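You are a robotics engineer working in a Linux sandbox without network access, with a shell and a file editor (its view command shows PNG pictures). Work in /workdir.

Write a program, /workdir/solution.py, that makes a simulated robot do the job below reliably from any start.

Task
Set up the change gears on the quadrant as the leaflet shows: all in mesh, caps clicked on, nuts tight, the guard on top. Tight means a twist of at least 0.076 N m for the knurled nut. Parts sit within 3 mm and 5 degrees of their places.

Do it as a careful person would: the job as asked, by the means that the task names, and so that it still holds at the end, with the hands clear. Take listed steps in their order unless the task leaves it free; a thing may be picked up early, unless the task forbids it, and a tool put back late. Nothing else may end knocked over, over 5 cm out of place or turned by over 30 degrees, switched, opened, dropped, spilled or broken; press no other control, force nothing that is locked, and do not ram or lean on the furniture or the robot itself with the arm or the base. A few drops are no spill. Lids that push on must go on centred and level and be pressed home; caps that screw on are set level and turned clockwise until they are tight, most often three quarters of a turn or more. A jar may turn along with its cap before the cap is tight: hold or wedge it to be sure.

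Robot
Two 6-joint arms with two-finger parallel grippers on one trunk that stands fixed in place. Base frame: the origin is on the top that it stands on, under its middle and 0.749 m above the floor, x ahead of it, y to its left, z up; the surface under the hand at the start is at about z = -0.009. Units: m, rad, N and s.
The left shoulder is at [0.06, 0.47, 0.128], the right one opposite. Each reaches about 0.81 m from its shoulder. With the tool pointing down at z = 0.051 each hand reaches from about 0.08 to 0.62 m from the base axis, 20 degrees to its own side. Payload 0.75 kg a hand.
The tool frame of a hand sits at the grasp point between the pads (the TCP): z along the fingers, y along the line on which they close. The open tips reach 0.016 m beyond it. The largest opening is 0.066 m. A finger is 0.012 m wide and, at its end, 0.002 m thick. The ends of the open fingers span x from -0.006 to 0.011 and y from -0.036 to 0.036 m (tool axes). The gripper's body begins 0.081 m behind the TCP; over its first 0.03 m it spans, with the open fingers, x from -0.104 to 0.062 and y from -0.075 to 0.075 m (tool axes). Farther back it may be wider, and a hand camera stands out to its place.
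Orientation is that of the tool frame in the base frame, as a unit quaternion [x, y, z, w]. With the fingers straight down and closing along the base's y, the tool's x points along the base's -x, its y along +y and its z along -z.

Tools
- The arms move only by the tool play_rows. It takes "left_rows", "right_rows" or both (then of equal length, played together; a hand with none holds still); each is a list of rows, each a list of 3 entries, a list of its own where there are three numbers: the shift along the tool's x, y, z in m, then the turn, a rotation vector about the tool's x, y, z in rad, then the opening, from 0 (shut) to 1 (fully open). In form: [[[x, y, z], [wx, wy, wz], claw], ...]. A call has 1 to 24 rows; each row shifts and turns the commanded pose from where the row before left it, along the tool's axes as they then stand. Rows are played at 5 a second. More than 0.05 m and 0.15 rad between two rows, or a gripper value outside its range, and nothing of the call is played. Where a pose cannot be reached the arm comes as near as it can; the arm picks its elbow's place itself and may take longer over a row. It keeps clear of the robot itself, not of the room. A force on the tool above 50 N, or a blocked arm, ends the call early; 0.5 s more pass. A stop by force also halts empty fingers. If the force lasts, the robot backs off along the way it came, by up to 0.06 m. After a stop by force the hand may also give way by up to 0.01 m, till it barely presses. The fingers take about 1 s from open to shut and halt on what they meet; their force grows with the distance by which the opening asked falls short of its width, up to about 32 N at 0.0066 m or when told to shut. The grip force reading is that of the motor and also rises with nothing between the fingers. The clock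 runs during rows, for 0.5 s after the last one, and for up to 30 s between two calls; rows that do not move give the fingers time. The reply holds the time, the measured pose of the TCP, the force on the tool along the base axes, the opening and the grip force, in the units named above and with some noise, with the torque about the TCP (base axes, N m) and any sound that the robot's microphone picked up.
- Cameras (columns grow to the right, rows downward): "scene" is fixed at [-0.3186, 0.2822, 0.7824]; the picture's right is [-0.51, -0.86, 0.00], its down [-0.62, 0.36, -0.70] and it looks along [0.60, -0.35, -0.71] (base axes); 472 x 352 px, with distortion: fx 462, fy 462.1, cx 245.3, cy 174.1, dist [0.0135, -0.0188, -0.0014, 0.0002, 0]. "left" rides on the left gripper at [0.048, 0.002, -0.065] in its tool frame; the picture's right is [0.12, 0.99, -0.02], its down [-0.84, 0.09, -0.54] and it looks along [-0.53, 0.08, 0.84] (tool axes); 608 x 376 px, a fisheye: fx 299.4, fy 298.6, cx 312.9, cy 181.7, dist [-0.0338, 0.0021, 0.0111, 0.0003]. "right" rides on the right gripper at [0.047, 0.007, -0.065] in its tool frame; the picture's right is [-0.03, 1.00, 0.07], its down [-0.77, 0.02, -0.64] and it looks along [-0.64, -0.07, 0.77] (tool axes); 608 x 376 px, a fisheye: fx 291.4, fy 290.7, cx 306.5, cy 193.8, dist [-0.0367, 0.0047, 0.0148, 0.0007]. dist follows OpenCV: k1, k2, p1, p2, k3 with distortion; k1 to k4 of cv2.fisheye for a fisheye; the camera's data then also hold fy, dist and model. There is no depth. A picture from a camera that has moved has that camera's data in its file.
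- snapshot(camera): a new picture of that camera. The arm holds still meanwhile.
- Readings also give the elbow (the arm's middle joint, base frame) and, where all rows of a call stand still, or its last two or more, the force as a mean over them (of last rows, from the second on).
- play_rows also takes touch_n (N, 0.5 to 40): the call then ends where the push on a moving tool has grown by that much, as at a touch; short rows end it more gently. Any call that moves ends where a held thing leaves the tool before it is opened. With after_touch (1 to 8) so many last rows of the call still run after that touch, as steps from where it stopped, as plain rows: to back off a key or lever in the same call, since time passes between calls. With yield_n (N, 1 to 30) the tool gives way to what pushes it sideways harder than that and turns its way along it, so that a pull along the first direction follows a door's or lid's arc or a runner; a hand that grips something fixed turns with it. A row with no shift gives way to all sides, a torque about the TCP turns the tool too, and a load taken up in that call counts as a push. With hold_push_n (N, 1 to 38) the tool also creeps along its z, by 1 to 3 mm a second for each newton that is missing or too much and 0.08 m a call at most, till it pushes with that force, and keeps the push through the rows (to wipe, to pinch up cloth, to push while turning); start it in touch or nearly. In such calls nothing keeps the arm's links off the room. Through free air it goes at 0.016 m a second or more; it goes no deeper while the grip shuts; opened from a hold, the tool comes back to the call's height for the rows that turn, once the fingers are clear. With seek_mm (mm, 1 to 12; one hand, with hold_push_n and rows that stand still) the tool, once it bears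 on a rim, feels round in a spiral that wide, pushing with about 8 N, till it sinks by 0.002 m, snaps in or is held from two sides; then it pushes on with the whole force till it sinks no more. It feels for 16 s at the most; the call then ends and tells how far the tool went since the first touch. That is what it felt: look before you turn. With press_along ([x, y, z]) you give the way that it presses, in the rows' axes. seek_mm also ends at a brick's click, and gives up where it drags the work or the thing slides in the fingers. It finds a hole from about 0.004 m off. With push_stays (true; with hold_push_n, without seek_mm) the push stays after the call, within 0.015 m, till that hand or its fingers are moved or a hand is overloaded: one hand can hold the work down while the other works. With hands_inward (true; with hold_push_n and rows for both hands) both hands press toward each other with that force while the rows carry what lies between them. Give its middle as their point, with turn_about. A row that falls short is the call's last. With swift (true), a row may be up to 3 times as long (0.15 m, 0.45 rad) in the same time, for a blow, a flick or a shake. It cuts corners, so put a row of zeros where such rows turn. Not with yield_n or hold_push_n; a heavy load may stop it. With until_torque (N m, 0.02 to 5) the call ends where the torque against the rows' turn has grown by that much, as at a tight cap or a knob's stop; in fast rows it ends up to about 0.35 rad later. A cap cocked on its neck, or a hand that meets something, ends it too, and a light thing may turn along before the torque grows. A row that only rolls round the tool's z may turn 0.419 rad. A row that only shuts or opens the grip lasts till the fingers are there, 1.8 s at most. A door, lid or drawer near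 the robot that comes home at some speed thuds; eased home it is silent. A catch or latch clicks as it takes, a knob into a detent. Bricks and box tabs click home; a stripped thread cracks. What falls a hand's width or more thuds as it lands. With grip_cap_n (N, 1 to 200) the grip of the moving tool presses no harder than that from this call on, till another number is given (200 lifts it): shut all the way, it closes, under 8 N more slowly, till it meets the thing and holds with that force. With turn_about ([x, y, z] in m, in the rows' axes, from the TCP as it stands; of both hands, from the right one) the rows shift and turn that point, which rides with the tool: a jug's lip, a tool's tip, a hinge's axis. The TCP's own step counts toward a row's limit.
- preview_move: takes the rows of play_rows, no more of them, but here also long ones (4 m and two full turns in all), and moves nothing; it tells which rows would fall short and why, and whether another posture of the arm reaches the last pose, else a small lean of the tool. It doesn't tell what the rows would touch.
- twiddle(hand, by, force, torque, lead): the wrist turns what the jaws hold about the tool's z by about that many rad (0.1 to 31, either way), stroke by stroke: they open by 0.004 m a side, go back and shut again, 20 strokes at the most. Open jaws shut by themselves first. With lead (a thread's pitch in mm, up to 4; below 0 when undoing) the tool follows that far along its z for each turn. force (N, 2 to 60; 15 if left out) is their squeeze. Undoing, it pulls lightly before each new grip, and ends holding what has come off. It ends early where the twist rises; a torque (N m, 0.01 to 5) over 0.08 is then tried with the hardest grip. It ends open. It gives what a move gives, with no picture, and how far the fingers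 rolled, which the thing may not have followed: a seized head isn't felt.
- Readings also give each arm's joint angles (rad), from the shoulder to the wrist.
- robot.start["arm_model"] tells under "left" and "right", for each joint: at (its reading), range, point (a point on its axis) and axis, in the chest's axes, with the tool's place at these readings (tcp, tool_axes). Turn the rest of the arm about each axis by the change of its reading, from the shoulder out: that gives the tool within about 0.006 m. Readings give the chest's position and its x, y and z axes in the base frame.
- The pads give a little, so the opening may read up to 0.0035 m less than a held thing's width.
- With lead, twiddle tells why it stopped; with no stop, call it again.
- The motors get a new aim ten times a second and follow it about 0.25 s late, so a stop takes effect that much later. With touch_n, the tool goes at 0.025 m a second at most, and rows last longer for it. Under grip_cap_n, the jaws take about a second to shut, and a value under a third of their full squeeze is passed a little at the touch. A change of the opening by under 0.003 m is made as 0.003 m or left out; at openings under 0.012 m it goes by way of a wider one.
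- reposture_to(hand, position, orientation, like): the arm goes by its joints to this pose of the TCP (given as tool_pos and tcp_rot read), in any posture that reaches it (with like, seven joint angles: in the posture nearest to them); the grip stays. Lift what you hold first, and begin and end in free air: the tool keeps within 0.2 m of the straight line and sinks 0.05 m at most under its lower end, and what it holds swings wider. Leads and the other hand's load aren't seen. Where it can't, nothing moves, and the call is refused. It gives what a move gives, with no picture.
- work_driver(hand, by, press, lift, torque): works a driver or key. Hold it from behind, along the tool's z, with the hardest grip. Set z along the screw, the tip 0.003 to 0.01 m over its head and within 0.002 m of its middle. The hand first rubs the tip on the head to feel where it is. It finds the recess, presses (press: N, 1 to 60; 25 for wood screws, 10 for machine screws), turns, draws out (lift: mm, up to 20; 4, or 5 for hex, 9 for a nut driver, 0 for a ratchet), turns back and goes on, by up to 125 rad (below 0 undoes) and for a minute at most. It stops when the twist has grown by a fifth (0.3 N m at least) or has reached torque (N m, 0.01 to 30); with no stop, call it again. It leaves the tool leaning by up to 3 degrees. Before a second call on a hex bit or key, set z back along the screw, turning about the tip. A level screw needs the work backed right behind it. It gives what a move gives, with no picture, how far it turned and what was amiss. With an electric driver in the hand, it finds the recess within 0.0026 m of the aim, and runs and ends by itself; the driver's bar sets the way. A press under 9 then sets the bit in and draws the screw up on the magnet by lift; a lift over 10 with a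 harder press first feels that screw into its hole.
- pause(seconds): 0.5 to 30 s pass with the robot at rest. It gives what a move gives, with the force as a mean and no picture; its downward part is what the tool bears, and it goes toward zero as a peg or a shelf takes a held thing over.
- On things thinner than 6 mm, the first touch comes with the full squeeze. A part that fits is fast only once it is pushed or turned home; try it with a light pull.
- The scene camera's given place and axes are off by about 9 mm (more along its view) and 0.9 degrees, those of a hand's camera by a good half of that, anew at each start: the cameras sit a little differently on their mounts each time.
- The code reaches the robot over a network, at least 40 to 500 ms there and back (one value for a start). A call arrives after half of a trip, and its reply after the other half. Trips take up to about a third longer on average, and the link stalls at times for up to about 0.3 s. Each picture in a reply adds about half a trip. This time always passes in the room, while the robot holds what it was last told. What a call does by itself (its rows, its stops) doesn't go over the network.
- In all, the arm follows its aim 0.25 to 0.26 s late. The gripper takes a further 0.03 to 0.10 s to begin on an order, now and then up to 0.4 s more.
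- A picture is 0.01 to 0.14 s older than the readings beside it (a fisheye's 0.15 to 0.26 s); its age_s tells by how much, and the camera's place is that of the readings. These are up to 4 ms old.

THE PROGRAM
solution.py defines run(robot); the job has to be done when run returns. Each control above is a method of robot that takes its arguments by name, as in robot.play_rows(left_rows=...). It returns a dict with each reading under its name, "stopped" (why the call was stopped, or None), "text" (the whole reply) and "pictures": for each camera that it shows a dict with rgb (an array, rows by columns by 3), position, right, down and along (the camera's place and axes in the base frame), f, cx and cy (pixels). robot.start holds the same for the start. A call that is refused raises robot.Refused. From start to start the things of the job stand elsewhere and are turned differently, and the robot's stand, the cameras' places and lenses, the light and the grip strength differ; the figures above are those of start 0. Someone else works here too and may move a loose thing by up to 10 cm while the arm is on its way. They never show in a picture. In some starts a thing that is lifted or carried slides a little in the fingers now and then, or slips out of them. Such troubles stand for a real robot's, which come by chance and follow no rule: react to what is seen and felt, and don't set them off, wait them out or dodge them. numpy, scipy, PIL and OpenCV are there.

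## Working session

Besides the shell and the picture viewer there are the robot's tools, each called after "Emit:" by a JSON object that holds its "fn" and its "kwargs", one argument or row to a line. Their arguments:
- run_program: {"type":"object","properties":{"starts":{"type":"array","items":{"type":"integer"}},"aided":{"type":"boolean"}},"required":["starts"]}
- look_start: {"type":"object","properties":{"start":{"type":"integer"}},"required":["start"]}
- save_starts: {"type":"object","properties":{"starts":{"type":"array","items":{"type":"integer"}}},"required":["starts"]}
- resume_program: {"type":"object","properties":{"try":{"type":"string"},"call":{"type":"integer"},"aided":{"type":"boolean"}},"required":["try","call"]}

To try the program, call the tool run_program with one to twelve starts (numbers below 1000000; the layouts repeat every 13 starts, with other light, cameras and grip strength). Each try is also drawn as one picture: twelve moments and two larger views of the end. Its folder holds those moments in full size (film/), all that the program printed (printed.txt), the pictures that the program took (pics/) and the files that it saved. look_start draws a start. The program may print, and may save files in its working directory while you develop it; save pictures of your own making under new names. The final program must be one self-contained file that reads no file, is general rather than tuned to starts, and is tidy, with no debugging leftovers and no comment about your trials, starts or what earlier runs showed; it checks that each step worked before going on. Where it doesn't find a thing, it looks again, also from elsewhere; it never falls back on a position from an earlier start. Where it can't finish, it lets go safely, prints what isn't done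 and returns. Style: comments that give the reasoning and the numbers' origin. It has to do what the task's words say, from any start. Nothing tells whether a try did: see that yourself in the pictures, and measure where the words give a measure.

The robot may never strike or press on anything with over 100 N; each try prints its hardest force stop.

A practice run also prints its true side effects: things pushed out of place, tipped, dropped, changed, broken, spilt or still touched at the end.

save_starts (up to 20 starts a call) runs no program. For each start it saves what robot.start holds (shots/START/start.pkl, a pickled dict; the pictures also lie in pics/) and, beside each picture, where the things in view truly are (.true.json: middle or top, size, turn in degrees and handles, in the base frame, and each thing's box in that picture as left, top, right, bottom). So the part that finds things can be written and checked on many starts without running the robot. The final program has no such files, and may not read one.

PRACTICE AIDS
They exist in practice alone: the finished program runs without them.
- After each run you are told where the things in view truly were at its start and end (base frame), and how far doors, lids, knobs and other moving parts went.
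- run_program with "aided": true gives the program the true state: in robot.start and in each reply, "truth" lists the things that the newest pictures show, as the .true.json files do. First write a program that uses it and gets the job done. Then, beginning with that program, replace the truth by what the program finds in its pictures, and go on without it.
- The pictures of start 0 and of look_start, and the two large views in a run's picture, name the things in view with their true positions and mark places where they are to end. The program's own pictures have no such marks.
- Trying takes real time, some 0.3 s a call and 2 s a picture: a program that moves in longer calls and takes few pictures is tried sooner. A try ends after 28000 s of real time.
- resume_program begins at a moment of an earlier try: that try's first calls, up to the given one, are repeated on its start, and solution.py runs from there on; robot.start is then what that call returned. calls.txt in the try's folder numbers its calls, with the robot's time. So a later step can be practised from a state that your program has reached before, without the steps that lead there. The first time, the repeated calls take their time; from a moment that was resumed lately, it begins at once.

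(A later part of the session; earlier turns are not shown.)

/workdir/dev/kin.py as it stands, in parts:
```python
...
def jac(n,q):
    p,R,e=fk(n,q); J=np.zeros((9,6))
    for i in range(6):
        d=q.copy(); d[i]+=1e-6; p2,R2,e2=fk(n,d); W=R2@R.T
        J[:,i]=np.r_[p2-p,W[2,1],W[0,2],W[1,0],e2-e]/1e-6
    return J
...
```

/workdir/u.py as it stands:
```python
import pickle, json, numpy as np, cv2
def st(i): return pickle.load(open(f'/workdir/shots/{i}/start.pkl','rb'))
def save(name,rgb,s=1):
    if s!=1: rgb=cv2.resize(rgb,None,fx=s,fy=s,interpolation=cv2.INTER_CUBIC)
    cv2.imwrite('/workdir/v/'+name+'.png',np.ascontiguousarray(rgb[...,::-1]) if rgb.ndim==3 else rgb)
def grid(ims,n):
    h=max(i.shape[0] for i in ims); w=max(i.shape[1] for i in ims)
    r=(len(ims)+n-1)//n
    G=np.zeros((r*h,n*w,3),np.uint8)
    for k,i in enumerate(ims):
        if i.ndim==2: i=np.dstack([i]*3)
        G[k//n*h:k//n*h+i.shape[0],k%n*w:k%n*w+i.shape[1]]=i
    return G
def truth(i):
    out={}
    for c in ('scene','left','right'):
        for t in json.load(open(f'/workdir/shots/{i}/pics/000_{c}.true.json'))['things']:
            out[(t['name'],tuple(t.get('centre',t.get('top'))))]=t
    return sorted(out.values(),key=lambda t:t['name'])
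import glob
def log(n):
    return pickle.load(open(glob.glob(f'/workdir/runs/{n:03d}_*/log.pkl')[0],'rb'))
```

Emit:
{"fn": "run_program", "kwargs": {
  "starts": [0],
  "aided": true
}}

```text
start 0: the program ran to its end; ended at 396 s after 545 calls; force stops 0; side effects: none; picture: runs/004_start0/film.png
truly, at the start (base frame, m): black change wheel middle [0.164, 0.181, -0.004], turned -174.0 degrees; red change wheel middle [0.288, -0.539, -0.004], turned -106.0 degrees; gold change wheel middle [0.168, 0.043, -0.004], turned 132.0 degrees; green change wheel middle [0.258, 0.22, -0.004], turned 56.0 degrees; silver change wheel middle [0.19, 0.266, -0.004], turned 175.0 degrees; blue change wheel middle [0.433, 0.233, -0.004], turned -151.0 degrees; keyed sleeve middle [0.489, -0.334, 0.003], turned -168.0 degrees; keyed sleeve middle [0.508, -0.201, 0.003], turned -52.0 degrees; keyed sleeve middle [0.354, -0.233, 0.003], turned 129.0 degrees; keyed sleeve middle [0.3, -0.202, 0.003], turned 155.0 degrees; spacing collar middle [0.18, -0.077, -0.004], turned -68.0 degrees; spacing collar middle [0.443, 0.152, -0.004], turned -93.0 degrees; gear guard middle [0.437, -0.013, 0.005], turned -101.0 degrees; knurled nut middle [0.321, -0.279, 0.002], turned -13.0 degrees; retaining cap middle [0.156, 0.003, -0.003], turned -156.0 degrees; knurled nut middle [0.365, -0.384, 0.002], turned -61.0 degrees
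truly, at the end (base frame, m): black change wheel middle [0.164, 0.181, -0.004], turned -174.0 degrees; red change wheel middle [0.288, -0.539, -0.004], turned -106.0 degrees; gold change wheel middle [0.168, 0.043, -0.004], turned 132.0 degrees; green change wheel middle [0.258, 0.22, -0.004], turned 56.0 degrees; silver change wheel middle [0.19, 0.266, -0.004], turned 175.0 degrees; blue change wheel middle [0.433, 0.233, -0.004], turned -151.0 degrees; keyed sleeve middle [0.489, -0.334, 0.003], turned -168.0 degrees; keyed sleeve middle [0.508, -0.201, 0.003], turned -52.0 degrees; keyed sleeve middle [0.354, -0.233, 0.003], turned 129.0 degrees; keyed sleeve middle [0.3, -0.202, 0.003], turned 155.0 degrees; spacing collar middle [0.18, -0.077, -0.004], turned -68.0 degrees; spacing collar middle [0.443, 0.152, -0.004], turned -93.0 degrees; gear guard middle [0.437, -0.013, 0.005], turned -101.0 degrees; knurled nut middle [0.321, -0.279, 0.002], turned -13.0 degrees; retaining cap middle [0.156, 0.003, -0.003], turned -156.0 degrees; knurled nut middle [0.365, -0.384, 0.002], turned -61.0 degrees
 1.3] dq [  2.7 -17.5  21.3  -4.   -9.8  -2.8] F [-6.7, 6.9, -4.3] T [-0.07, -0.16, 0.03] gap 0.066 0.1
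r left t365.6 cmd [346.2 128.1 115.3] err [-1.6 -1.8  5.5] dq [ 4.5 -9.1 -5.   1.9  5.2  7.1] F [1.2, -1.8, 2.6] T [0.14, 0.18, 0.04] gap 0.066 0.0
r left t367.0 cmd [301.  192.8 117.4] err [-0.2 -1.9 -2.1] dq [ 2.   9.8 -5.8  3.   1.2 -1.2] F [5.0, -6.2, 0.1] T [0.12, 0.16, 0.07] gap 0.066 0.0
r left t369.1 cmd [230.8 179.7 165.7] err [ 0.2  0.4 -4.4] dq [ 2.9  6.6  7.5 -6.7 -7.8 -6.4] F [2.8, -3.8, -2.3] T [-0.14, -0.15, -0.05] gap 0.066 0.1
r left t371.1 cmd [267.1  25.9 128.9] err [-0.3  1.6  2.2] dq [  3.9 -10.3  10.6 -11.8  -3.   -3.4] F [-5.8, 12.2, -2.7] T [-0.11, -0.08, -0.03] gap 0.066 0.1
r left t372.8 cmd [322.  149.5 144.7] err [-0.3 -1.5 -3. ] dq [ 6.2 11.6 -6.  -6.8  4.   6.7] F [6.7, -8.7, 1.1] T [0.18, 0.05, -0.02] gap 0.066 0.1
r left t374.2 cmd [319.8 123.5 127.2] err [-1.8  0.6  1.8] dq [  2.8 -13.   13.5  -0.4  -8.8   4.3] F [-5.9, 9.0, -2.4] T [-0.12, -0.02, 0.02] gap 0.066 0.0
r left t377.6 cmd [317.7  58.7 145.3] err [-2.3  1.9  2. ] dq [  4.  -11.7  12.3  -4.9  -0.7  -1.4] F [-5.0, 8.7, -2.2] T [0.14, 0.14, 0.02] gap 0.066 0.0
r left t379.5 cmd [288.5 201.3 106.5] err [-0.2 -1.9 -3.8] dq [ 5.4 10.3 -1.5 -1.8 -6.5  7.4] F [6.0, -6.3, -1.9] T [-0.06, -0.2, -0.03] gap 0.066 0.0
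r left t381.2 cmd [221.9  89.7 114.6] err [-4.1  3.7 -2.7] dq [ 6.8 -4.6 16.3 -2.2  1.7 -0.9] F [-1.6, 2.8, -1.8] T [0.15, 0.13, 0.02] gap 0.066 0.0
 left t384.3 cmd [300. 400. 200.] err [-3.7 -0.2 -4.7] dq [ 0.7 -4.  19.1  5.5 -6.2 -3.1] F [0.6, -0.8, -5.0] T [0.0, -0.2, 0.0] gap 0.066 0.1
g left t385.9 cmd [300. 400. 200.] err [-3.8 -0.3 -4.2] dq [-2.8 -4.4 17.7 10.2 -4.3 -9.8] F [0.3, -0.7, -4.8] T [0.02, -0.24, 0.04] gap 0.0502 0.0
g left t387.7 cmd [300. 400. 200.] err [-3.7 -0.2 -4.1] dq [-2.9 -4.6 17.5  9.9 -4.4 -9.8] F [1.6, -0.5, -4.4] T [-0.09, -0.1, -0.01] gap 0.033 0.0
g left t389.4 cmd [300. 400. 200.] err [-3.7 -0.2 -4.1] dq [-3.  -4.6 17.6  9.8 -4.4 -9.9] F [1.1, -0.8, -4.3] T [-0.14, -0.12, 0.03] gap 0.0201 0.0
g left t391.1 cmd [300. 400. 200.] err [-3.6 -0.2 -3.9] dq [-2.9 -4.7 17.2  9.9 -4.4 -9.8] F [1.0, 0.0, -4.3] T [-0.09, -0.15, 0.0] gap 0.0099 0.1
g left t393.0 cmd [300. 400. 200.] err [-3.2 -0.2 -3.4] dq [-2.8 -4.7 15.4  9.1 -4.4 -9.8] F [0.4, 0.5, -4.2] T [-0.11, -0.1, 0.01] gap 0.0 25.0
g left t395.4 cmd [300. 400. 200.] err [-3.2 -0.2 -3.4] dq [-2.9 -4.7 15.4  9.  -4.3 -9.8] F [1.8, -0.7, -2.2] T [-0.04, 0.09, -0.03] gap 0.066 0.0
```

```bash
cd /workdir; python3 -c "
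from u import *
from dev.kin import *
np.set_printoptions(suppress=True,linewidth=200,precision=1)
L=log(4)
G=[e for e in L if e['kind']=='go']
c0=G[1]['c']
for j in range(6):
    print('joint',j)
    E=[e for e in G if e['tag']=='j%d'%j]
    print(' c',np.array([(e['c']-c0)[j]*1000 for e in E]))
    print(' q',np.array([(e['q']-c0)[j]*1000 for e in E]))
    print(' e',np.array([(e['q']-e['c'])[j]*1000 for e in E]))
    print(' t',np.array([(jac('right',e['q'])[:6].T@np.r_[e['r']['right_wrist_force'],e['r']['right_torque']])[j] for e in E]))
    print(' all',(E[0]['q']-c0)*1000,(E[13]['q']-c0)*1000,(E[-1]['q']-c0)*1000)
"; grep -v "^j\|^r\|^g" runs/004_start0/printed.txt | cut -c1-250
```

```text
joint 0
 c [  2.   4.   6.   8.  10.  12.  14.  12.  10.   8.   6.   4.   2.   0.  -2.  -4.  -6.  -8. -10. -12. -14. -12. -10.  -8.  -6.  -4.  -2.   0.]
 q [ -1.5  -0.3   3.4   4.8   7.6   9.6  11.2  11.2  11.2  10.6   9.6   7.9   5.5   1.8  -0.5  -1.9  -4.   -5.6  -8.1  -9.6 -10.9 -10.9 -10.9 -10.9  -9.5  -7.9  -6.7  -4.7]
 e [-3.5 -4.3 -2.6 -3.2 -2.4 -2.4 -2.8 -0.8  1.2  2.6  3.6  3.9  3.5  1.8  1.5  2.1  2.   2.4  1.9  2.4  3.1  1.1 -0.9 -2.9 -3.5 -3.9 -4.7 -4.7]
 t [-0.1  0.   0.  -0.5  0.1  0.1 -0.2 -0.2 -0.2  0.2  0.1  0.   0.5 -0.1 -0.2  0.2  0.3  0.4 -0.   0.3 -0.1 -0.  -0.3 -0.5 -0.5  0.  -0.3  0.2]
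 all [-1.5  1.   1.  -1.9  7.2  0.7] [ 1.8  0.7 -0.8 -2.1  1.9 -0.8] [-4.7  1.1 -0.5 -2.2  3.5 -0.9]
joint 1
 c [  3.   6.   9.  12.  15.  18.  21.  18.  15.  12.   9.   6.   3.   0.  -3.  -6.  -9. -12. -15. -18. -21. -18. -15. -12.  -9.  -6.  -3.   0.]
 q [ 1.2  1.2  7.2  7.2 13.4 13.4 15.4 15.4 15.4 15.2 15.2 15.2 14.7 15.3 15.3 14.8 14.8 14.7 12.7  6.1  5.1  5.1  5.1  5.4  5.3  5.4  5.5  5.3]
 e [-1.8 -4.8 -1.8 -4.8 -1.6 -4.6 -5.6 -2.6  0.4  3.2  6.2  9.2 11.7 15.3 18.3 20.8 23.8 26.7 27.7 24.1 26.1 23.1 20.1 17.4 14.3 11.4  8.5  5.3]
 t [-0.3 -0.4  0.5 -0.9  0.9 -0.3 -0.5 -0.7 -0.1  0.1  0.8  0.4  0.8  1.   1.7  0.1  1.3  1.9  1.8  0.9  1.3  1.1  0.7 -0.1  0.3 -0.4 -0.7  0. ]
 all [-3.5  1.2 -0.8 -1.8  3.3 -0.6] [-3.  15.3 -1.9 -1.3  3.5  0.6] [-1.1  5.3 -1.6 -3.1  2.4  3.9]
joint 2
 c [  3.   6.   9.  12.  15.  18.  21.  18.  15.  12.   9.   6.   3.   0.  -3.  -6.  -9. -12. -15. -18. -21. -18. -15. -12.  -9.  -6.  -3.   0.]
 q [ -1.8  -0.2   2.6   4.6   5.2   7.2  11.5  11.6  11.7  11.7   6.3   5.9   3.7   0.6  -2.3  -5.9 -10.5 -13.5 -13.6 -18.8 -22.8 -22.8 -22.3 -22.7 -12.1 -11.9 -10.8 -10.8]
 e [ -4.8  -6.2  -6.4  -7.4  -9.8 -10.8  -9.5  -6.4  -3.3  -0.3  -2.7  -0.1   0.7   0.6   0.7   0.1  -1.5  -1.5   1.4  -0.8  -1.8  -4.8  -7.3 -10.7  -3.1  -5.9  -7.8 -10.8]
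 t [-1.6 -1.7 -2.1  0.  -1.9  0.1 -1.6 -0.1  1.5  2.   2.5  0.9  2.5  2.7  2.9  2.3  2.2  1.5  2.1  2.5  1.7  0.9 -0.3 -2.5 -1.6 -2.  -0.2 -1.7]
 all [-1.   5.3 -1.8 -3.3  2.3  5.4] [-1.2  5.4  0.6 -2.9  5.5  1.7] [ -1.4   5.4 -10.8  -3.2   3.9   1.9]
joint 3
 c [  5.  10.  15.  20.  25.  30.  35.  30.  25.  20.  15.  10.   5.   0.  -5. -10. -15. -20. -25. -30. -35. -30. -25. -20. -15. -10.  -5.   0.]
 q [ -3.6   2.3   8.6  13.8  19.1  24.2  30.1  30.2  21.2  21.2  12.2  12.2   3.6  -2.9  -3.  -12.2 -12.2 -20.9 -29.4 -29.4 -37.2 -37.7 -31.2 -25.7 -22.9 -19.  -13.8  -8.1]
 e [-8.6 -7.7 -6.4 -6.2 -5.9 -5.8 -4.9  0.2 -3.8  1.2 -2.8  2.2 -1.4 -2.9  2.  -2.2  2.8 -0.9 -4.4  0.6 -2.2 -7.7 -6.2 -5.7 -7.9 -9.  -8.8 -8.1]
 t [-0.1  0.1 -0.1 -0.   0.2  0.1 -0.1  0.1 -0.   0.1  0.1  0.1  0.  -0.1  0.1  0.   0.1  0.1  0.   0.1 -0.   0.  -0.1 -0.1 -0.1 -0.  -0.1 -0. ]
 all [ -0.5   5.4 -10.8  -3.6   3.9   3.6] [ 0.3  5.7 -6.1 -2.9  0.4  0.8] [ 0.6  5.3 -4.2 -8.1  0.9  0.8]
joint 4
 c [  5.  10.  15.  20.  25.  30.  35.  30.  25.  20.  15.  10.   5.   0.  -5. -10. -15. -20. -25. -30. -35. -30. -25. -20. -15. -10.  -5.   0.]
 q [  0.9   7.5  17.3  17.3  26.4  26.4  33.9  36.6  33.4  33.2  22.3  22.3  10.5  10.5   0.    0.   -9.8 -11.2 -11.4 -24.5 -24.5 -24.6 -25.5 -18.6 -15.3  -5.2  -5.2   3.8]
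 e [-4.1 -2.5  2.3 -2.7  1.4 -3.6 -1.1  6.6  8.4 13.2  7.3 12.3  5.5 10.5  5.  10.   5.2  8.8 13.6  5.5 10.5  5.4 -0.5  1.4 -0.3  4.8 -0.2  3.8]
 t [-1.1 -0.4  0.5 -1.3 -0.1 -1.1 -0.3  1.3  0.8  1.3  0.4  1.6  0.5  1.  -0.1  0.8 -0.1  1.   1.2  0.1  1.1  0.  -0.2  0.6 -0.3  0.8 -0.2  0.9]
 all [ 0.6  5.3 -4.2 -8.1  0.9  0.8] [ 0.4  5.2 -3.  -1.4 10.5 -2.7] [ 0.2  5.4 -4.3 -1.8  3.8 -3.4]
joint 5
 c [  6.  12.  18.  24.  30.  36.  42.  36.  30.  24.  18.  12.   6.  -0.  -6. -12. -18. -24. -30. -36. -42. -36. -30. -24. -18. -12.  -6.  -0.]
 q [  4.1  11.1  17.9  25.   25.   32.   36.9  36.9  32.   32.   25.   16.    9.5   3.7  -2.8  -8.2 -13.1 -19.  -24.3 -30.9 -36.2 -36.2 -31.3 -24.3 -17.2 -17.2 -10.4  -3.4]
 e [-1.9 -0.9 -0.1  1.  -5.  -4.  -5.1  0.9  2.   8.   7.   4.   3.5  3.7  3.2  3.8  4.9  5.   5.7  5.1  5.8 -0.2 -1.3 -0.3  0.8 -5.2 -4.4 -3.4]
 t [ 0.  -0.  -0.  -0.   0.   0.   0.  -0.   0.   0.  -0.   0.1  0.   0.   0.   0.   0.  -0.   0.1  0.   0.  -0.  -0.   0.   0.1 -0.  -0.   0. ]
 all [ 0.2  5.5 -4.5 -2.   5.5  4.1] [ 0.2  5.5 -4.7 -1.9  1.9  3.7] [ 0.2  5.5 -4.7 -1.9  1.9 -3.4]
 left t3.0 cmd [300. 400. 200.] err [-0.4 -1.1 -0.3] dq [-5.4  2.4 -1.  12.7  2.1 -5.3] F [6.3, -0.6, 3.1] T [0.0, 0.19, 0.03] gap 0.066 0.1
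 right t5.8 cmd [270. -60. 100.] err [ 0.1 -2.  -0.8] dq [-1.5  1.   1.  -1.9  7.2  0.7] F [-3.8, -8.4, 0.2] T [-0.19, 0.13, -0.03] gap 0.066 0.0
 right t269.7 cmd [ 300. -400.  200.] err [ 1.   2.2 -2. ] dq [ 0.3  4.8  2.6  8.8 -9.  -2.8] F [6.6, 1.7, 1.7] T [0.02, -0.24, 0.05] gap 0.066 0.1
 left t384.3 cmd [300. 400. 200.] err [-3.7 -0.2 -4.7] dq [ 0.7 -4.  19.1  5.5 -6.2 -3.1] F [0.6, -0.8, -5.0] T [0.0, -0.2, 0.0] gap 0.066 0.1
```

```bash
cd /workdir; cat > dev/cam.py <<'E'
import numpy as np, cv2
from scipy.spatial.transform import Rotation as Rot
class View:
    def __init__(s,pic):
        s.rgb=pic['rgb']; s.f=np.array([pic['f'],pic.get('fy',pic['f'])]); s.c=np.array([pic['cx'],pic['cy']])
        s.k=np.array(pic['dist'],float); s.fish=pic['model']=='fisheye'
        s.p=np.array(pic['position'],float)
        u,_,vt=np.linalg.svd(np.array([pic['right'],pic['down'],pic['along']]).T); s.R=u@vt
        s.p0,s.R0=s.p.copy(),s.R.copy()
    def pix(s,X):
        r=np.hypot(X[...,0],X[...,1])+1e-12; k=s.k
        if s.fish:
            t=np.arctan2(r,X[...,2]); t2=t*t
            return X[...,:2]*(t*(1+t2*(k[0]+t2*(k[1]+t2*(k[2]+t2*k[3]))))/r)[...,None]*s.f+s.c
        x,y=X[...,0]/X[...,2],X[...,1]/X[...,2]; r2=x*x+y*y; g=1+r2*(k[0]+r2*(k[1]+r2*k[4]))
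        return np.stack([x*g+2*k[2]*x*y+k[3]*(r2+2*x*x),y*g+k[2]*(r2+2*y*y)+2*k[3]*x*y],-1)*s.f+s.c
    def proj(s,P): return s.pix((np.asarray(P,float)-s.p)@s.R)
    def cray(s,uv):
        d=(np.asarray(uv,float)-s.c)/s.f; k=s.k
        rd=np.hypot(d[...,0],d[...,1])+1e-12; t=rd.copy()
        for _ in range(8):
            t2=t*t; t=t-(t*(1+t2*(k[0]+t2*(k[1]+t2*(k[2]+t2*k[3]))))-rd)/(1+t2*(3*k[0]+t2*(5*k[1]+t2*(7*k[2]+9*t2*k[3]))))
        return np.concatenate([d*(np.sin(t)/rd)[...,None],np.cos(t)[...,None]],-1)
    def hit(s,uv,z):
        d=s.cray(uv)@s.R.T; return s.p+d*((z-s.p[2])/d[...,2])[...,None]
    def top(s,c,z,w,h,res):
        v,u=np.mgrid[:h,:w]; P=np.stack([c[0]-(v-(h-1)/2)*res,c[1]-(u-(w-1)/2)*res,np.full(u.shape,z)],-1)
        m=s.proj(P).astype(np.float32); return cv2.remap(s.rgb,m[...,0],m[...,1],cv2.INTER_CUBIC)
E
python3 -c "
from u import *
from dev.kin import *
from dev.cam import *
L=log(4)
S=[e for e in L if e['kind']=='snap' and e['tag']=='r']
ims=[]
for e in S[::3]:
    v=View(e['r']['pictures'][e['cam']]); im=v.top([0.27,-0.05],-0.001,380,220,0.001)
    im[::20]//=2; im[:,::20]//=2
    ims.append(im)
save('a',grid(ims,5))
S=[e for e in L if e['kind']=='snap' and e['tag']=='g']
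save('b',grid([e['r']['pictures'][e['cam']]['rgb'] for e in S],3))
"
```

```text
(no output)
```

View /workdir/v/a.png

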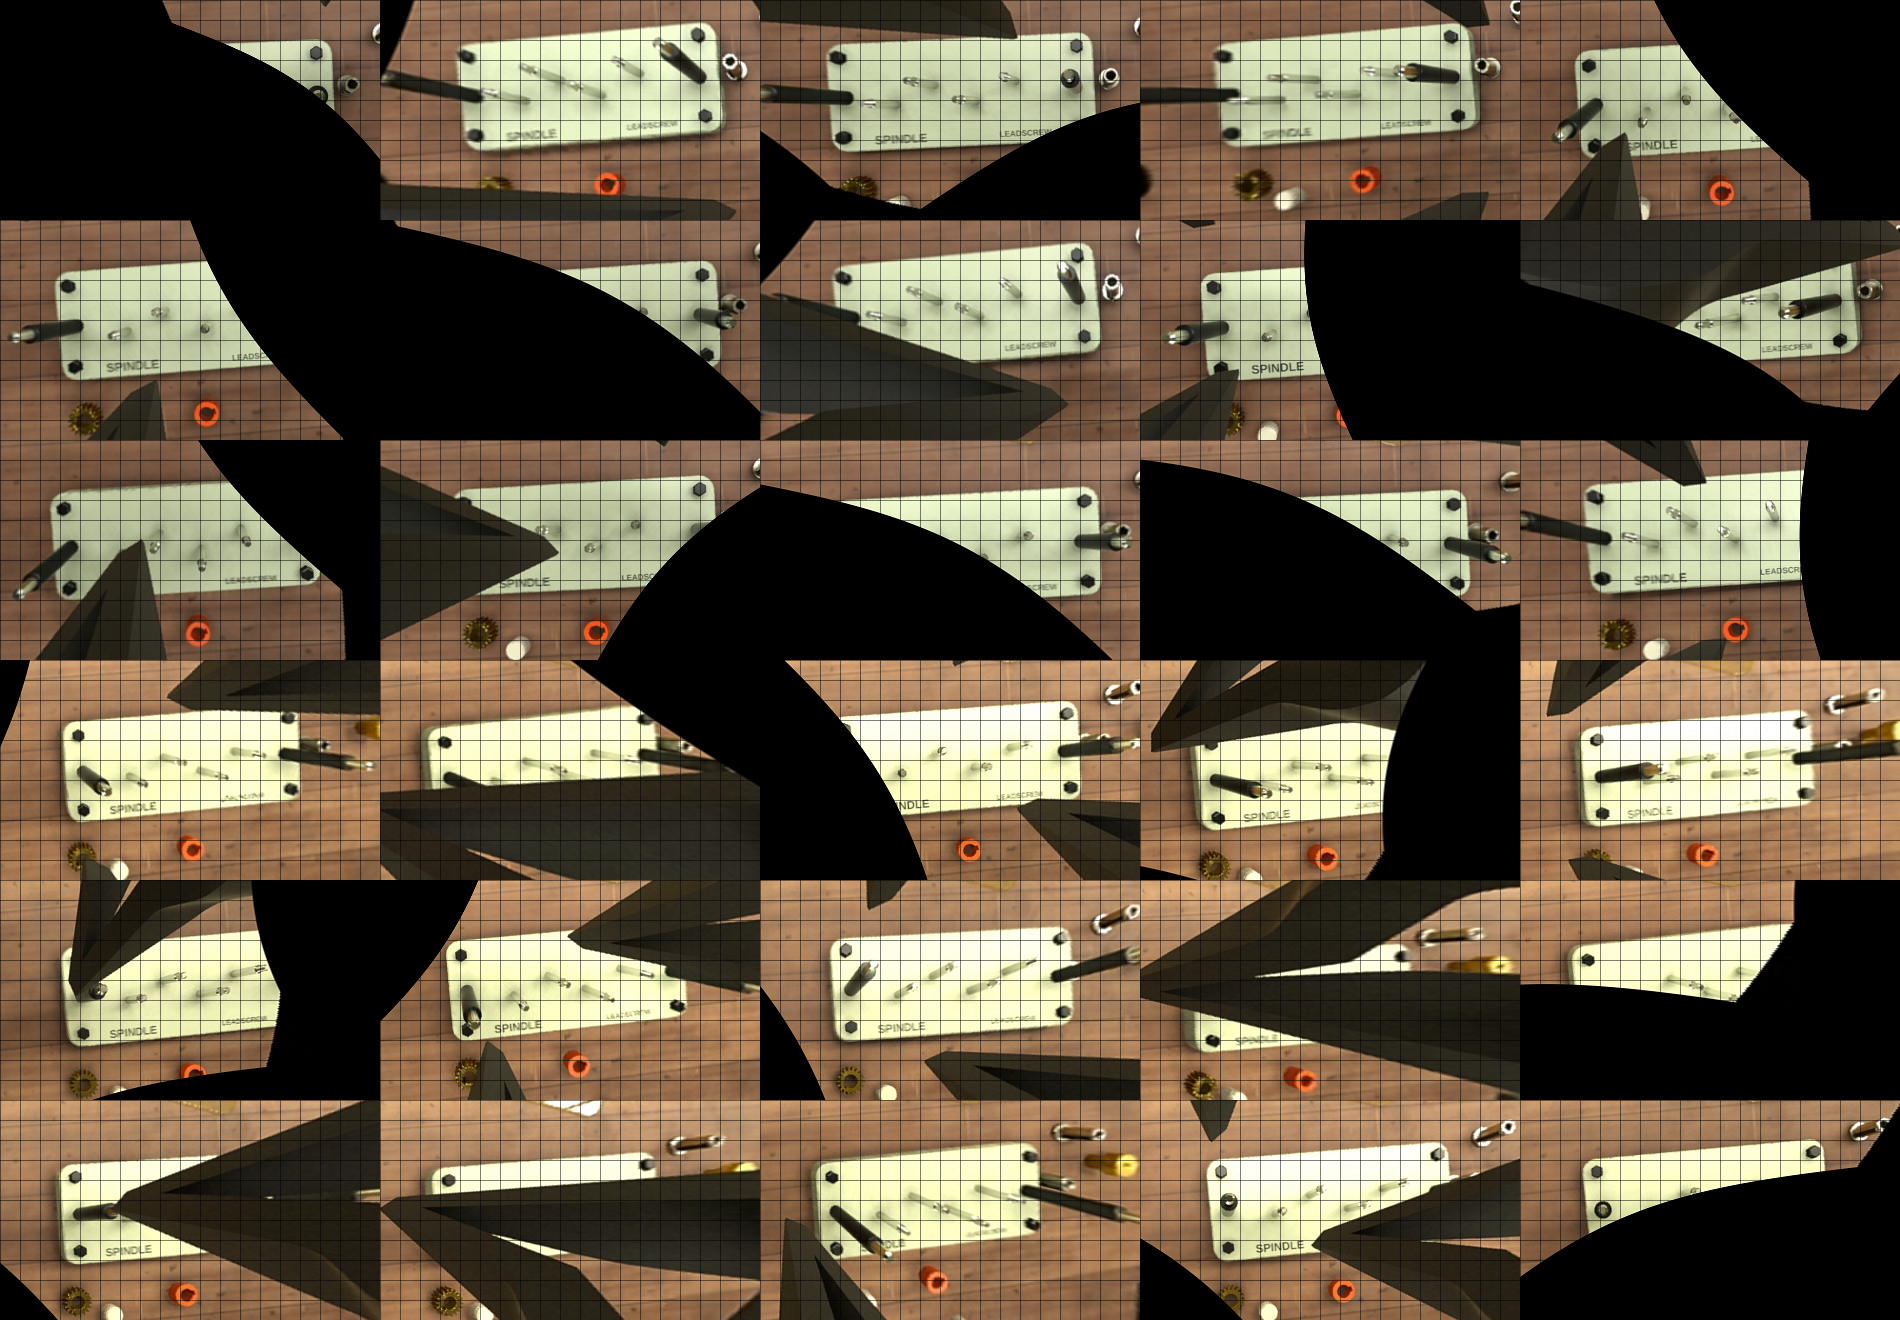

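View /workdir/v/b.png

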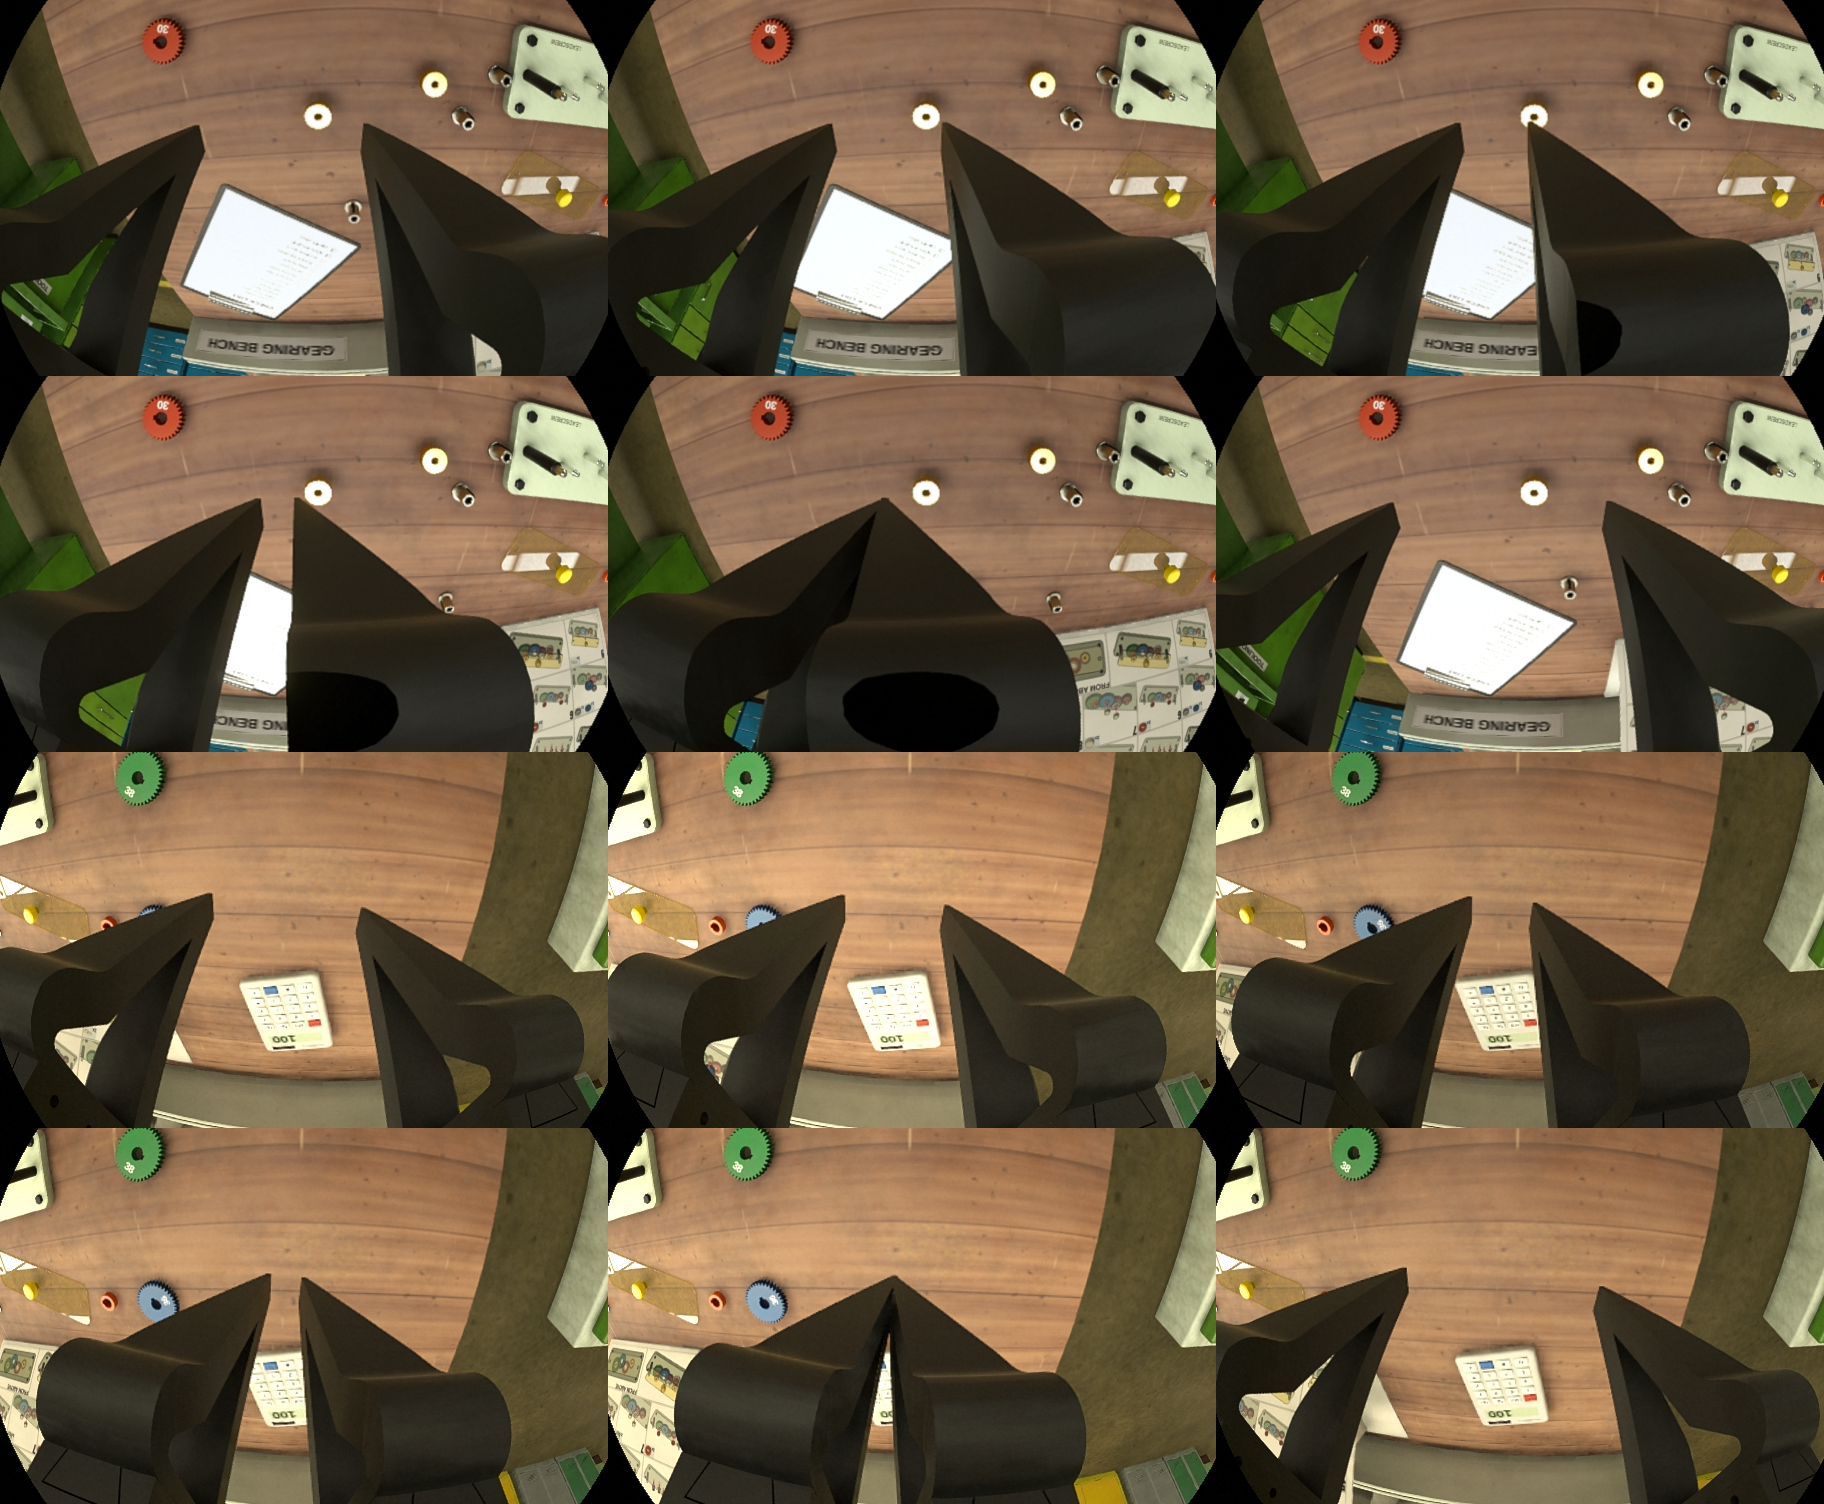

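```bash
cd /workdir; cat > dev/sfm.py <<'E'
import sys; sys.path.insert(0,'/workdir')
from u import *
from dev.kin import *
from dev.cam import *
np.set_printoptions(suppress=True,linewidth=200,precision=2)
def feats(v,z=-0.009,res=0.0008,N=600):
    g=cv2.GaussianBlur(v.rgb.max(2),(0,0),1.5)
    ok=cv2.erode((g>85).astype(np.uint8),np.ones((3,3)))
    ok=cv2.morphologyEx(ok,cv2.MORPH_CLOSE,np.ones((7,7)))
    r=v.rgb.astype(float); wood=(r[...,0]>1.12*r[...,1])&(r[...,0]<2.6*r[...,2])
    ok=cv2.erode(ok*cv2.medianBlur(wood.astype(np.uint8),5),np.ones((11,11)),borderValue=0)
    c=v.hit(np.array([304,110.]),z)
    vv,u=np.mgrid[:N,:N]; P=np.stack([c[0]-(vv-N/2)*res,c[1]-(u-N/2)*res,np.full(u.shape,z)],-1)
    m=v.proj(P).astype(np.float32)
    im=cv2.remap(cv2.cvtColor(v.rgb,cv2.COLOR_RGB2GRAY),m[...,0],m[...,1],cv2.INTER_CUBIC).astype(np.float32)
    ok=cv2.remap(ok,m[...,0],m[...,1],cv2.INTER_NEAREST)*(np.linalg.norm(P-v.p,axis=-1)<1.8*(v.p[2]-z))
    im=np.log(im+10); w=ok.astype(np.float32)
    hp=(cv2.GaussianBlur(im,(0,0),1)-cv2.GaussianBlur(im*w,(0,0),6)/(cv2.GaussianBlur(w,(0,0),6)+1e-3))*w
    im8=np.clip(128+hp*800,0,255).astype(np.uint8)
    pts=cv2.goodFeaturesToTrack(hp,200,0.01,8,mask=cv2.erode(ok.astype(np.uint8),np.ones((15,15))),blockSize=7)
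    return dict(hp=hp,im8=im8,ok=ok,pts=pts[:,0].astype(int) if pts is not None else np.zeros((0,2),int),c=c,res=res,N=N,z=z)
def w2(F,uv): return np.stack([F['c'][0]-(uv[...,1]-F['N']/2)*F['res'],F['c'][1]-(uv[...,0]-F['N']/2)*F['res'],np.full(uv.shape[:-1],F['z'])],-1)
def p2(F,P): return np.stack([(F['c'][1]-P[...,1])/F['res']+F['N']/2,(F['c'][0]-P[...,0])/F['res']+F['N']/2],-1)
def find(A,a,B,S,h=12):
    if min(a)<h or max(a)>=A['N']-h-1: return
    b=np.round(p2(B,w2(A,a))).astype(int)
    if min(b)<h+S or max(b)>=B['N']-h-S-1 or not B['ok'][b[1],b[0]]: return
    T=A['hp'][a[1]-h:a[1]+h+1,a[0]-h:a[0]+h+1]
    C=cv2.matchTemplate(B['hp'][b[1]-h-S:b[1]+h+S+1,b[0]-h-S:b[0]+h+S+1]+1e-4*NO[:2*(h+S)+1,:2*(h+S)+1],T,cv2.TM_CCOEFF_NORMED)
    _,m,_,(x,y)=cv2.minMaxLoc(C)
    if m<0.7 or min(x,y)<1 or max(x,y)>2*S-1: return
    g=np.array([C[y,x+1]-C[y,x-1],C[y+1,x]-C[y-1,x]])/2
    xy=(C[y+1,x+1]+C[y-1,x-1]-C[y+1,x-1]-C[y-1,x+1])/4
    H=np.array([[C[y,x+1]+C[y,x-1]-2*m,xy],[xy,C[y+1,x]+C[y-1,x]-2*m]])
    if np.linalg.eigvalsh(H)[1]>-0.015: return
    C[max(0,y-4):y+5,max(0,x-4):x+5]=-1
    if S>6 and C.max()>m-0.08: return
    return b+np.array([x-S,y-S])-np.linalg.solve(H,g)
NO=np.random.default_rng(0).normal(size=(300,300)).astype(np.float32)
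if __name__=='__main__':
    L=log(4)
    S=[e for e in L if e['kind']=='snap' and e['tag']=='r']
    V=[View(e['r']['pictures'][e['cam']]) for e in S[:6]]
    F=[feats(v) for v in V]
    ims=[np.dstack([f['im8']]*3) for f in F]
    for i in range(5):
        n=0
        for a in F[i]['pts']:
            b=find(F[i],a,F[i+1],45)
            if b is not None:
                n+=1; cv2.line(ims[i],tuple(map(int,a)),tuple(map(int,p2(F[i],w2(F[i+1],b)))),(255,0,0),1)
        print(n,len(F[i]['pts']))
    save('a',grid(ims,3))
E
time python3 dev/sfm.py
```

```text
54 200
29 200
10 200
4 53
38 200
real	0m0.778s
user	0m0.790s
sys	0m0.199s
```

View /workdir/v/a.png

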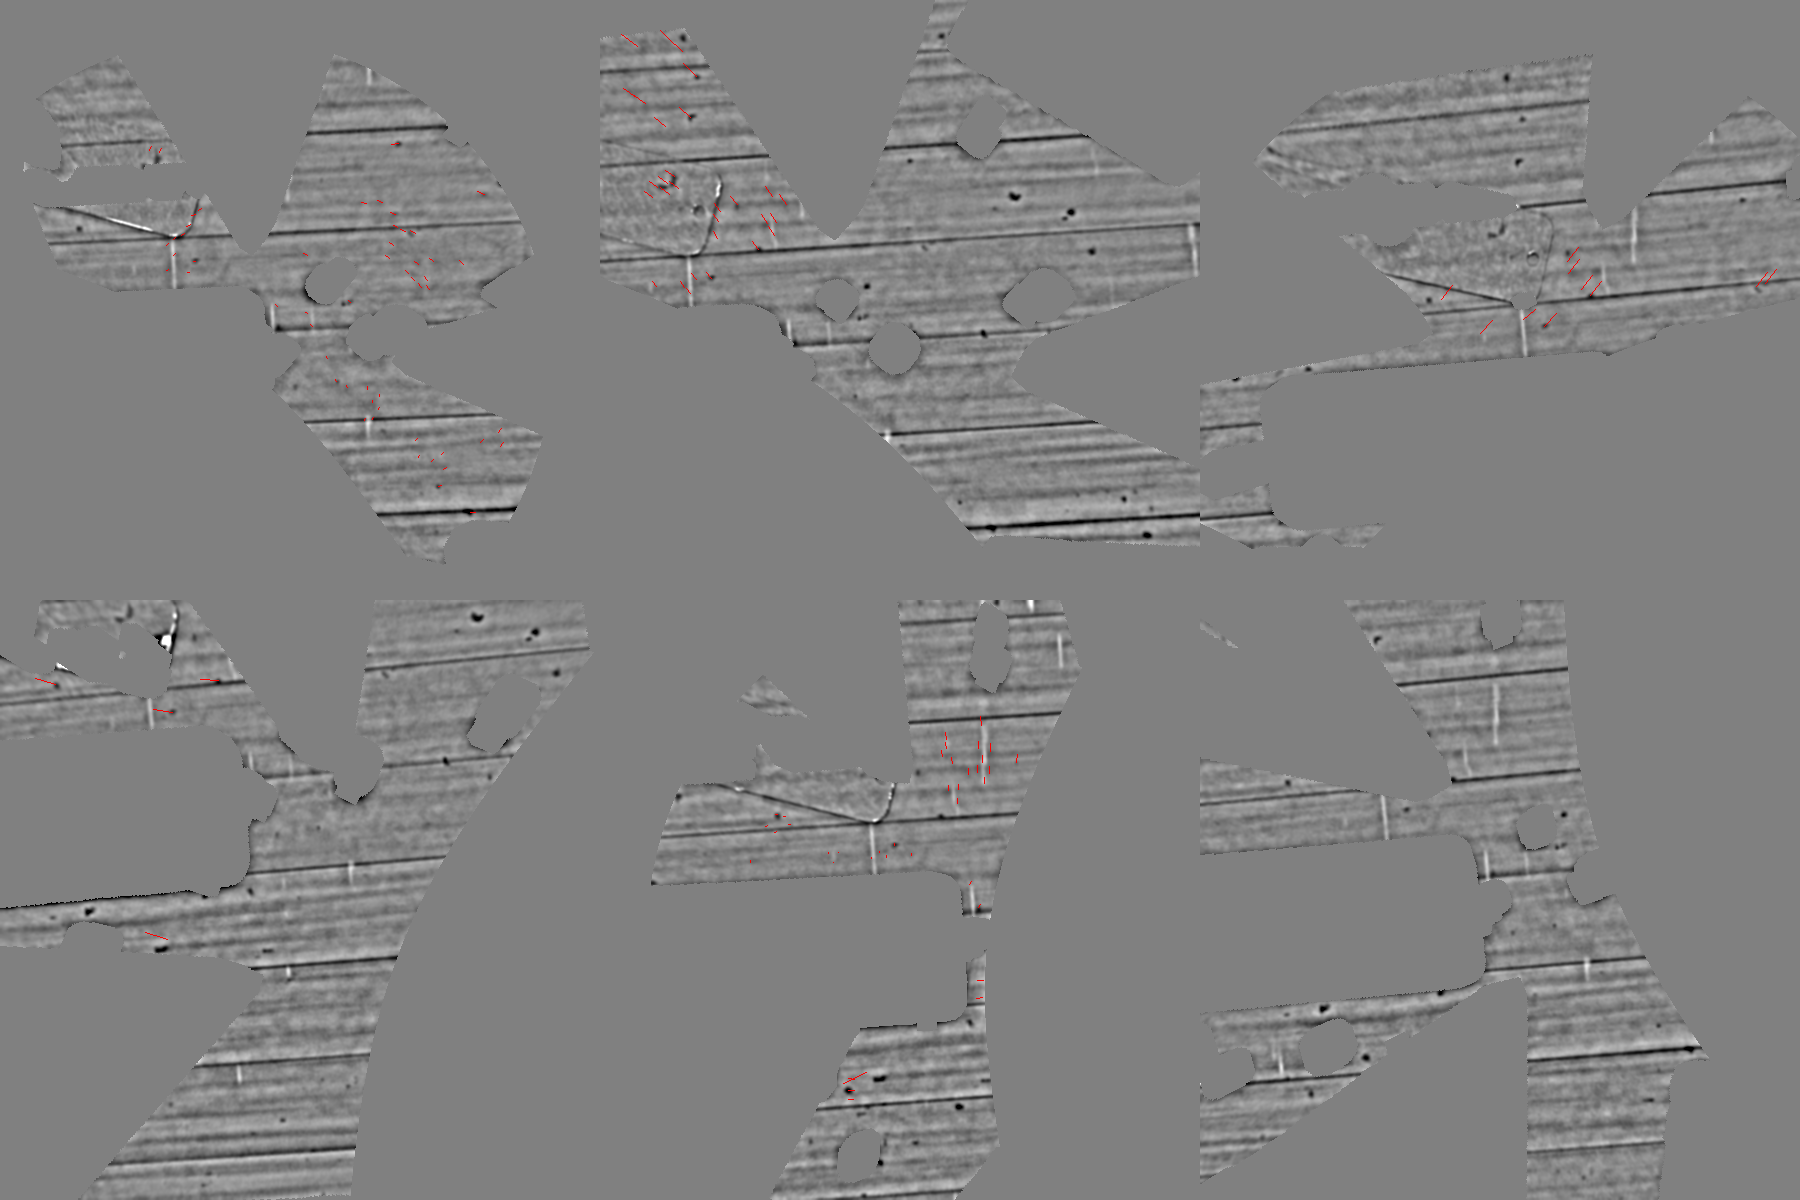

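```bash
cd /workdir; cat > dev/ba.py <<'E'
from sfm import *
import scipy.sparse as sp
def matches(V,S,z,maxpairs=None):
    F=[feats(v,z) for v in V]; M=[]
    C=np.array([f['c'] for f in F])
    for i in range(len(V)):
        d=np.linalg.norm(C-C[i],axis=1); js=[j for j in np.random.default_rng(i).permutation(len(V)) if j!=i and d[j]<0.25][:maxpairs or 999]
        for j in js:
            ab=[(a,b) for a in F[i]['pts'][:100] for b in [find(F[i],a,F[j],S)] if b is not None]
            if len(ab)>=4:
                a,b=np.array(ab,float).transpose(1,0,2)
                M.append((i,j,V[i].proj(w2(F[i],a)),V[j].proj(w2(F[j],b))))
    return M
def skew(v):
    z=np.zeros(len(v)); return np.array([[z,-v[:,2],v[:,1]],[v[:,2],z,-v[:,0]],[-v[:,1],v[:,0],z]]).transpose(2,0,1)
def hitJ(v,uv,z):
    X=v.hit(uv,z); d=X-v.p
    P=np.zeros((len(X),2,3)); P[:,0,0]=P[:,1,1]=1; P[:,:,2]=-d[:,:2]/d[:,2:]
    return X[:,:2],np.concatenate([P,-P@skew(d)],2)
def ba(V,M,z,sig):
    n=len(V)
    for s in sig:
        H=np.zeros((6*n,6*n)); g=np.zeros(6*n); E=[]
        for i,j,a,b in M:
            Xa,Ja=hitJ(V[i],a,z); Xb,Jb=hitJ(V[j],b,z); r=Xa-Xb; e=np.linalg.norm(r,axis=1); E.append(e)
            w=1/(1+(e/s)**2)**2/s**2
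            J=np.concatenate([Ja,-Jb],2)
            h=V[i].p[2]+V[j].p[2]-2*z
            J[:,:,2]-=r/h; J[:,:,8]-=r/h
            idx=np.r_[6*i:6*i+6,6*j:6*j+6]
            H[np.ix_(idx,idx)]+=np.einsum('n,nai,naj->ij',w,J,J); g[idx]+=np.einsum('n,nai,na->i',w,J,r)
        for i,v in enumerate(V):
            w=1/np.r_[[0.01]*3,[0.06]*3]**2; r=np.r_[v.p-v.p0,Rot.from_matrix(v.R@v.R0.T).as_rotvec()]
            H[6*i:6*i+6,6*i:6*i+6]+=np.diag(w); g[6*i:6*i+6]+=w*r
        d=-np.linalg.solve(H,g).reshape(n,6)
        for i,(v,x) in enumerate(zip(V,d)): v.p=v.p+x[:3]; v.R=Rot.from_rotvec(x[3:]).as_matrix()@v.R; v.sd=np.sqrt(np.diag(np.linalg.inv(H[6*i:6*i+6,6*i:6*i+6])))
    E=np.concatenate(E); print(len(M),len(E),np.percentile(E,[25,50,75,90])*1000,flush=True)
def solve(V,z):
    M=matches(V,40,z,10); ba(V,M,z,[.01,.01,.005,.005,.002,.002,.001,.001])
    M=matches(V,20,z,10); ba(V,M,z,[.005,.002,.002,.001,.001,.0005,.0005])
    M=matches(V,4,z,25); ba(V,M,z,[.001,.0005,.0005,.0004,.0004])
    return M
if __name__=='__main__':
    L=log(4)
    S=[e for e in L if e['kind']=='snap' and e['tag']!='g']
    V=[View(e['r']['pictures'][e['cam']]) for e in S]
    M=solve(V,-0.009)
    pickle.dump(([(v.p,v.R,v.sd) for v in V],M),open('/workdir/dev/ba4.pkl','wb'))
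E
cd dev; time python3 ba.py
```

```text
2536 88495 [0.09 0.16 0.32 0.62]
2539 95408 [0.08 0.15 0.3  0.6 ]
6365 260514 [0.08 0.15 0.32 0.64]
real	2m52.936s
user	2m51.952s
sys	0m3.051s
```

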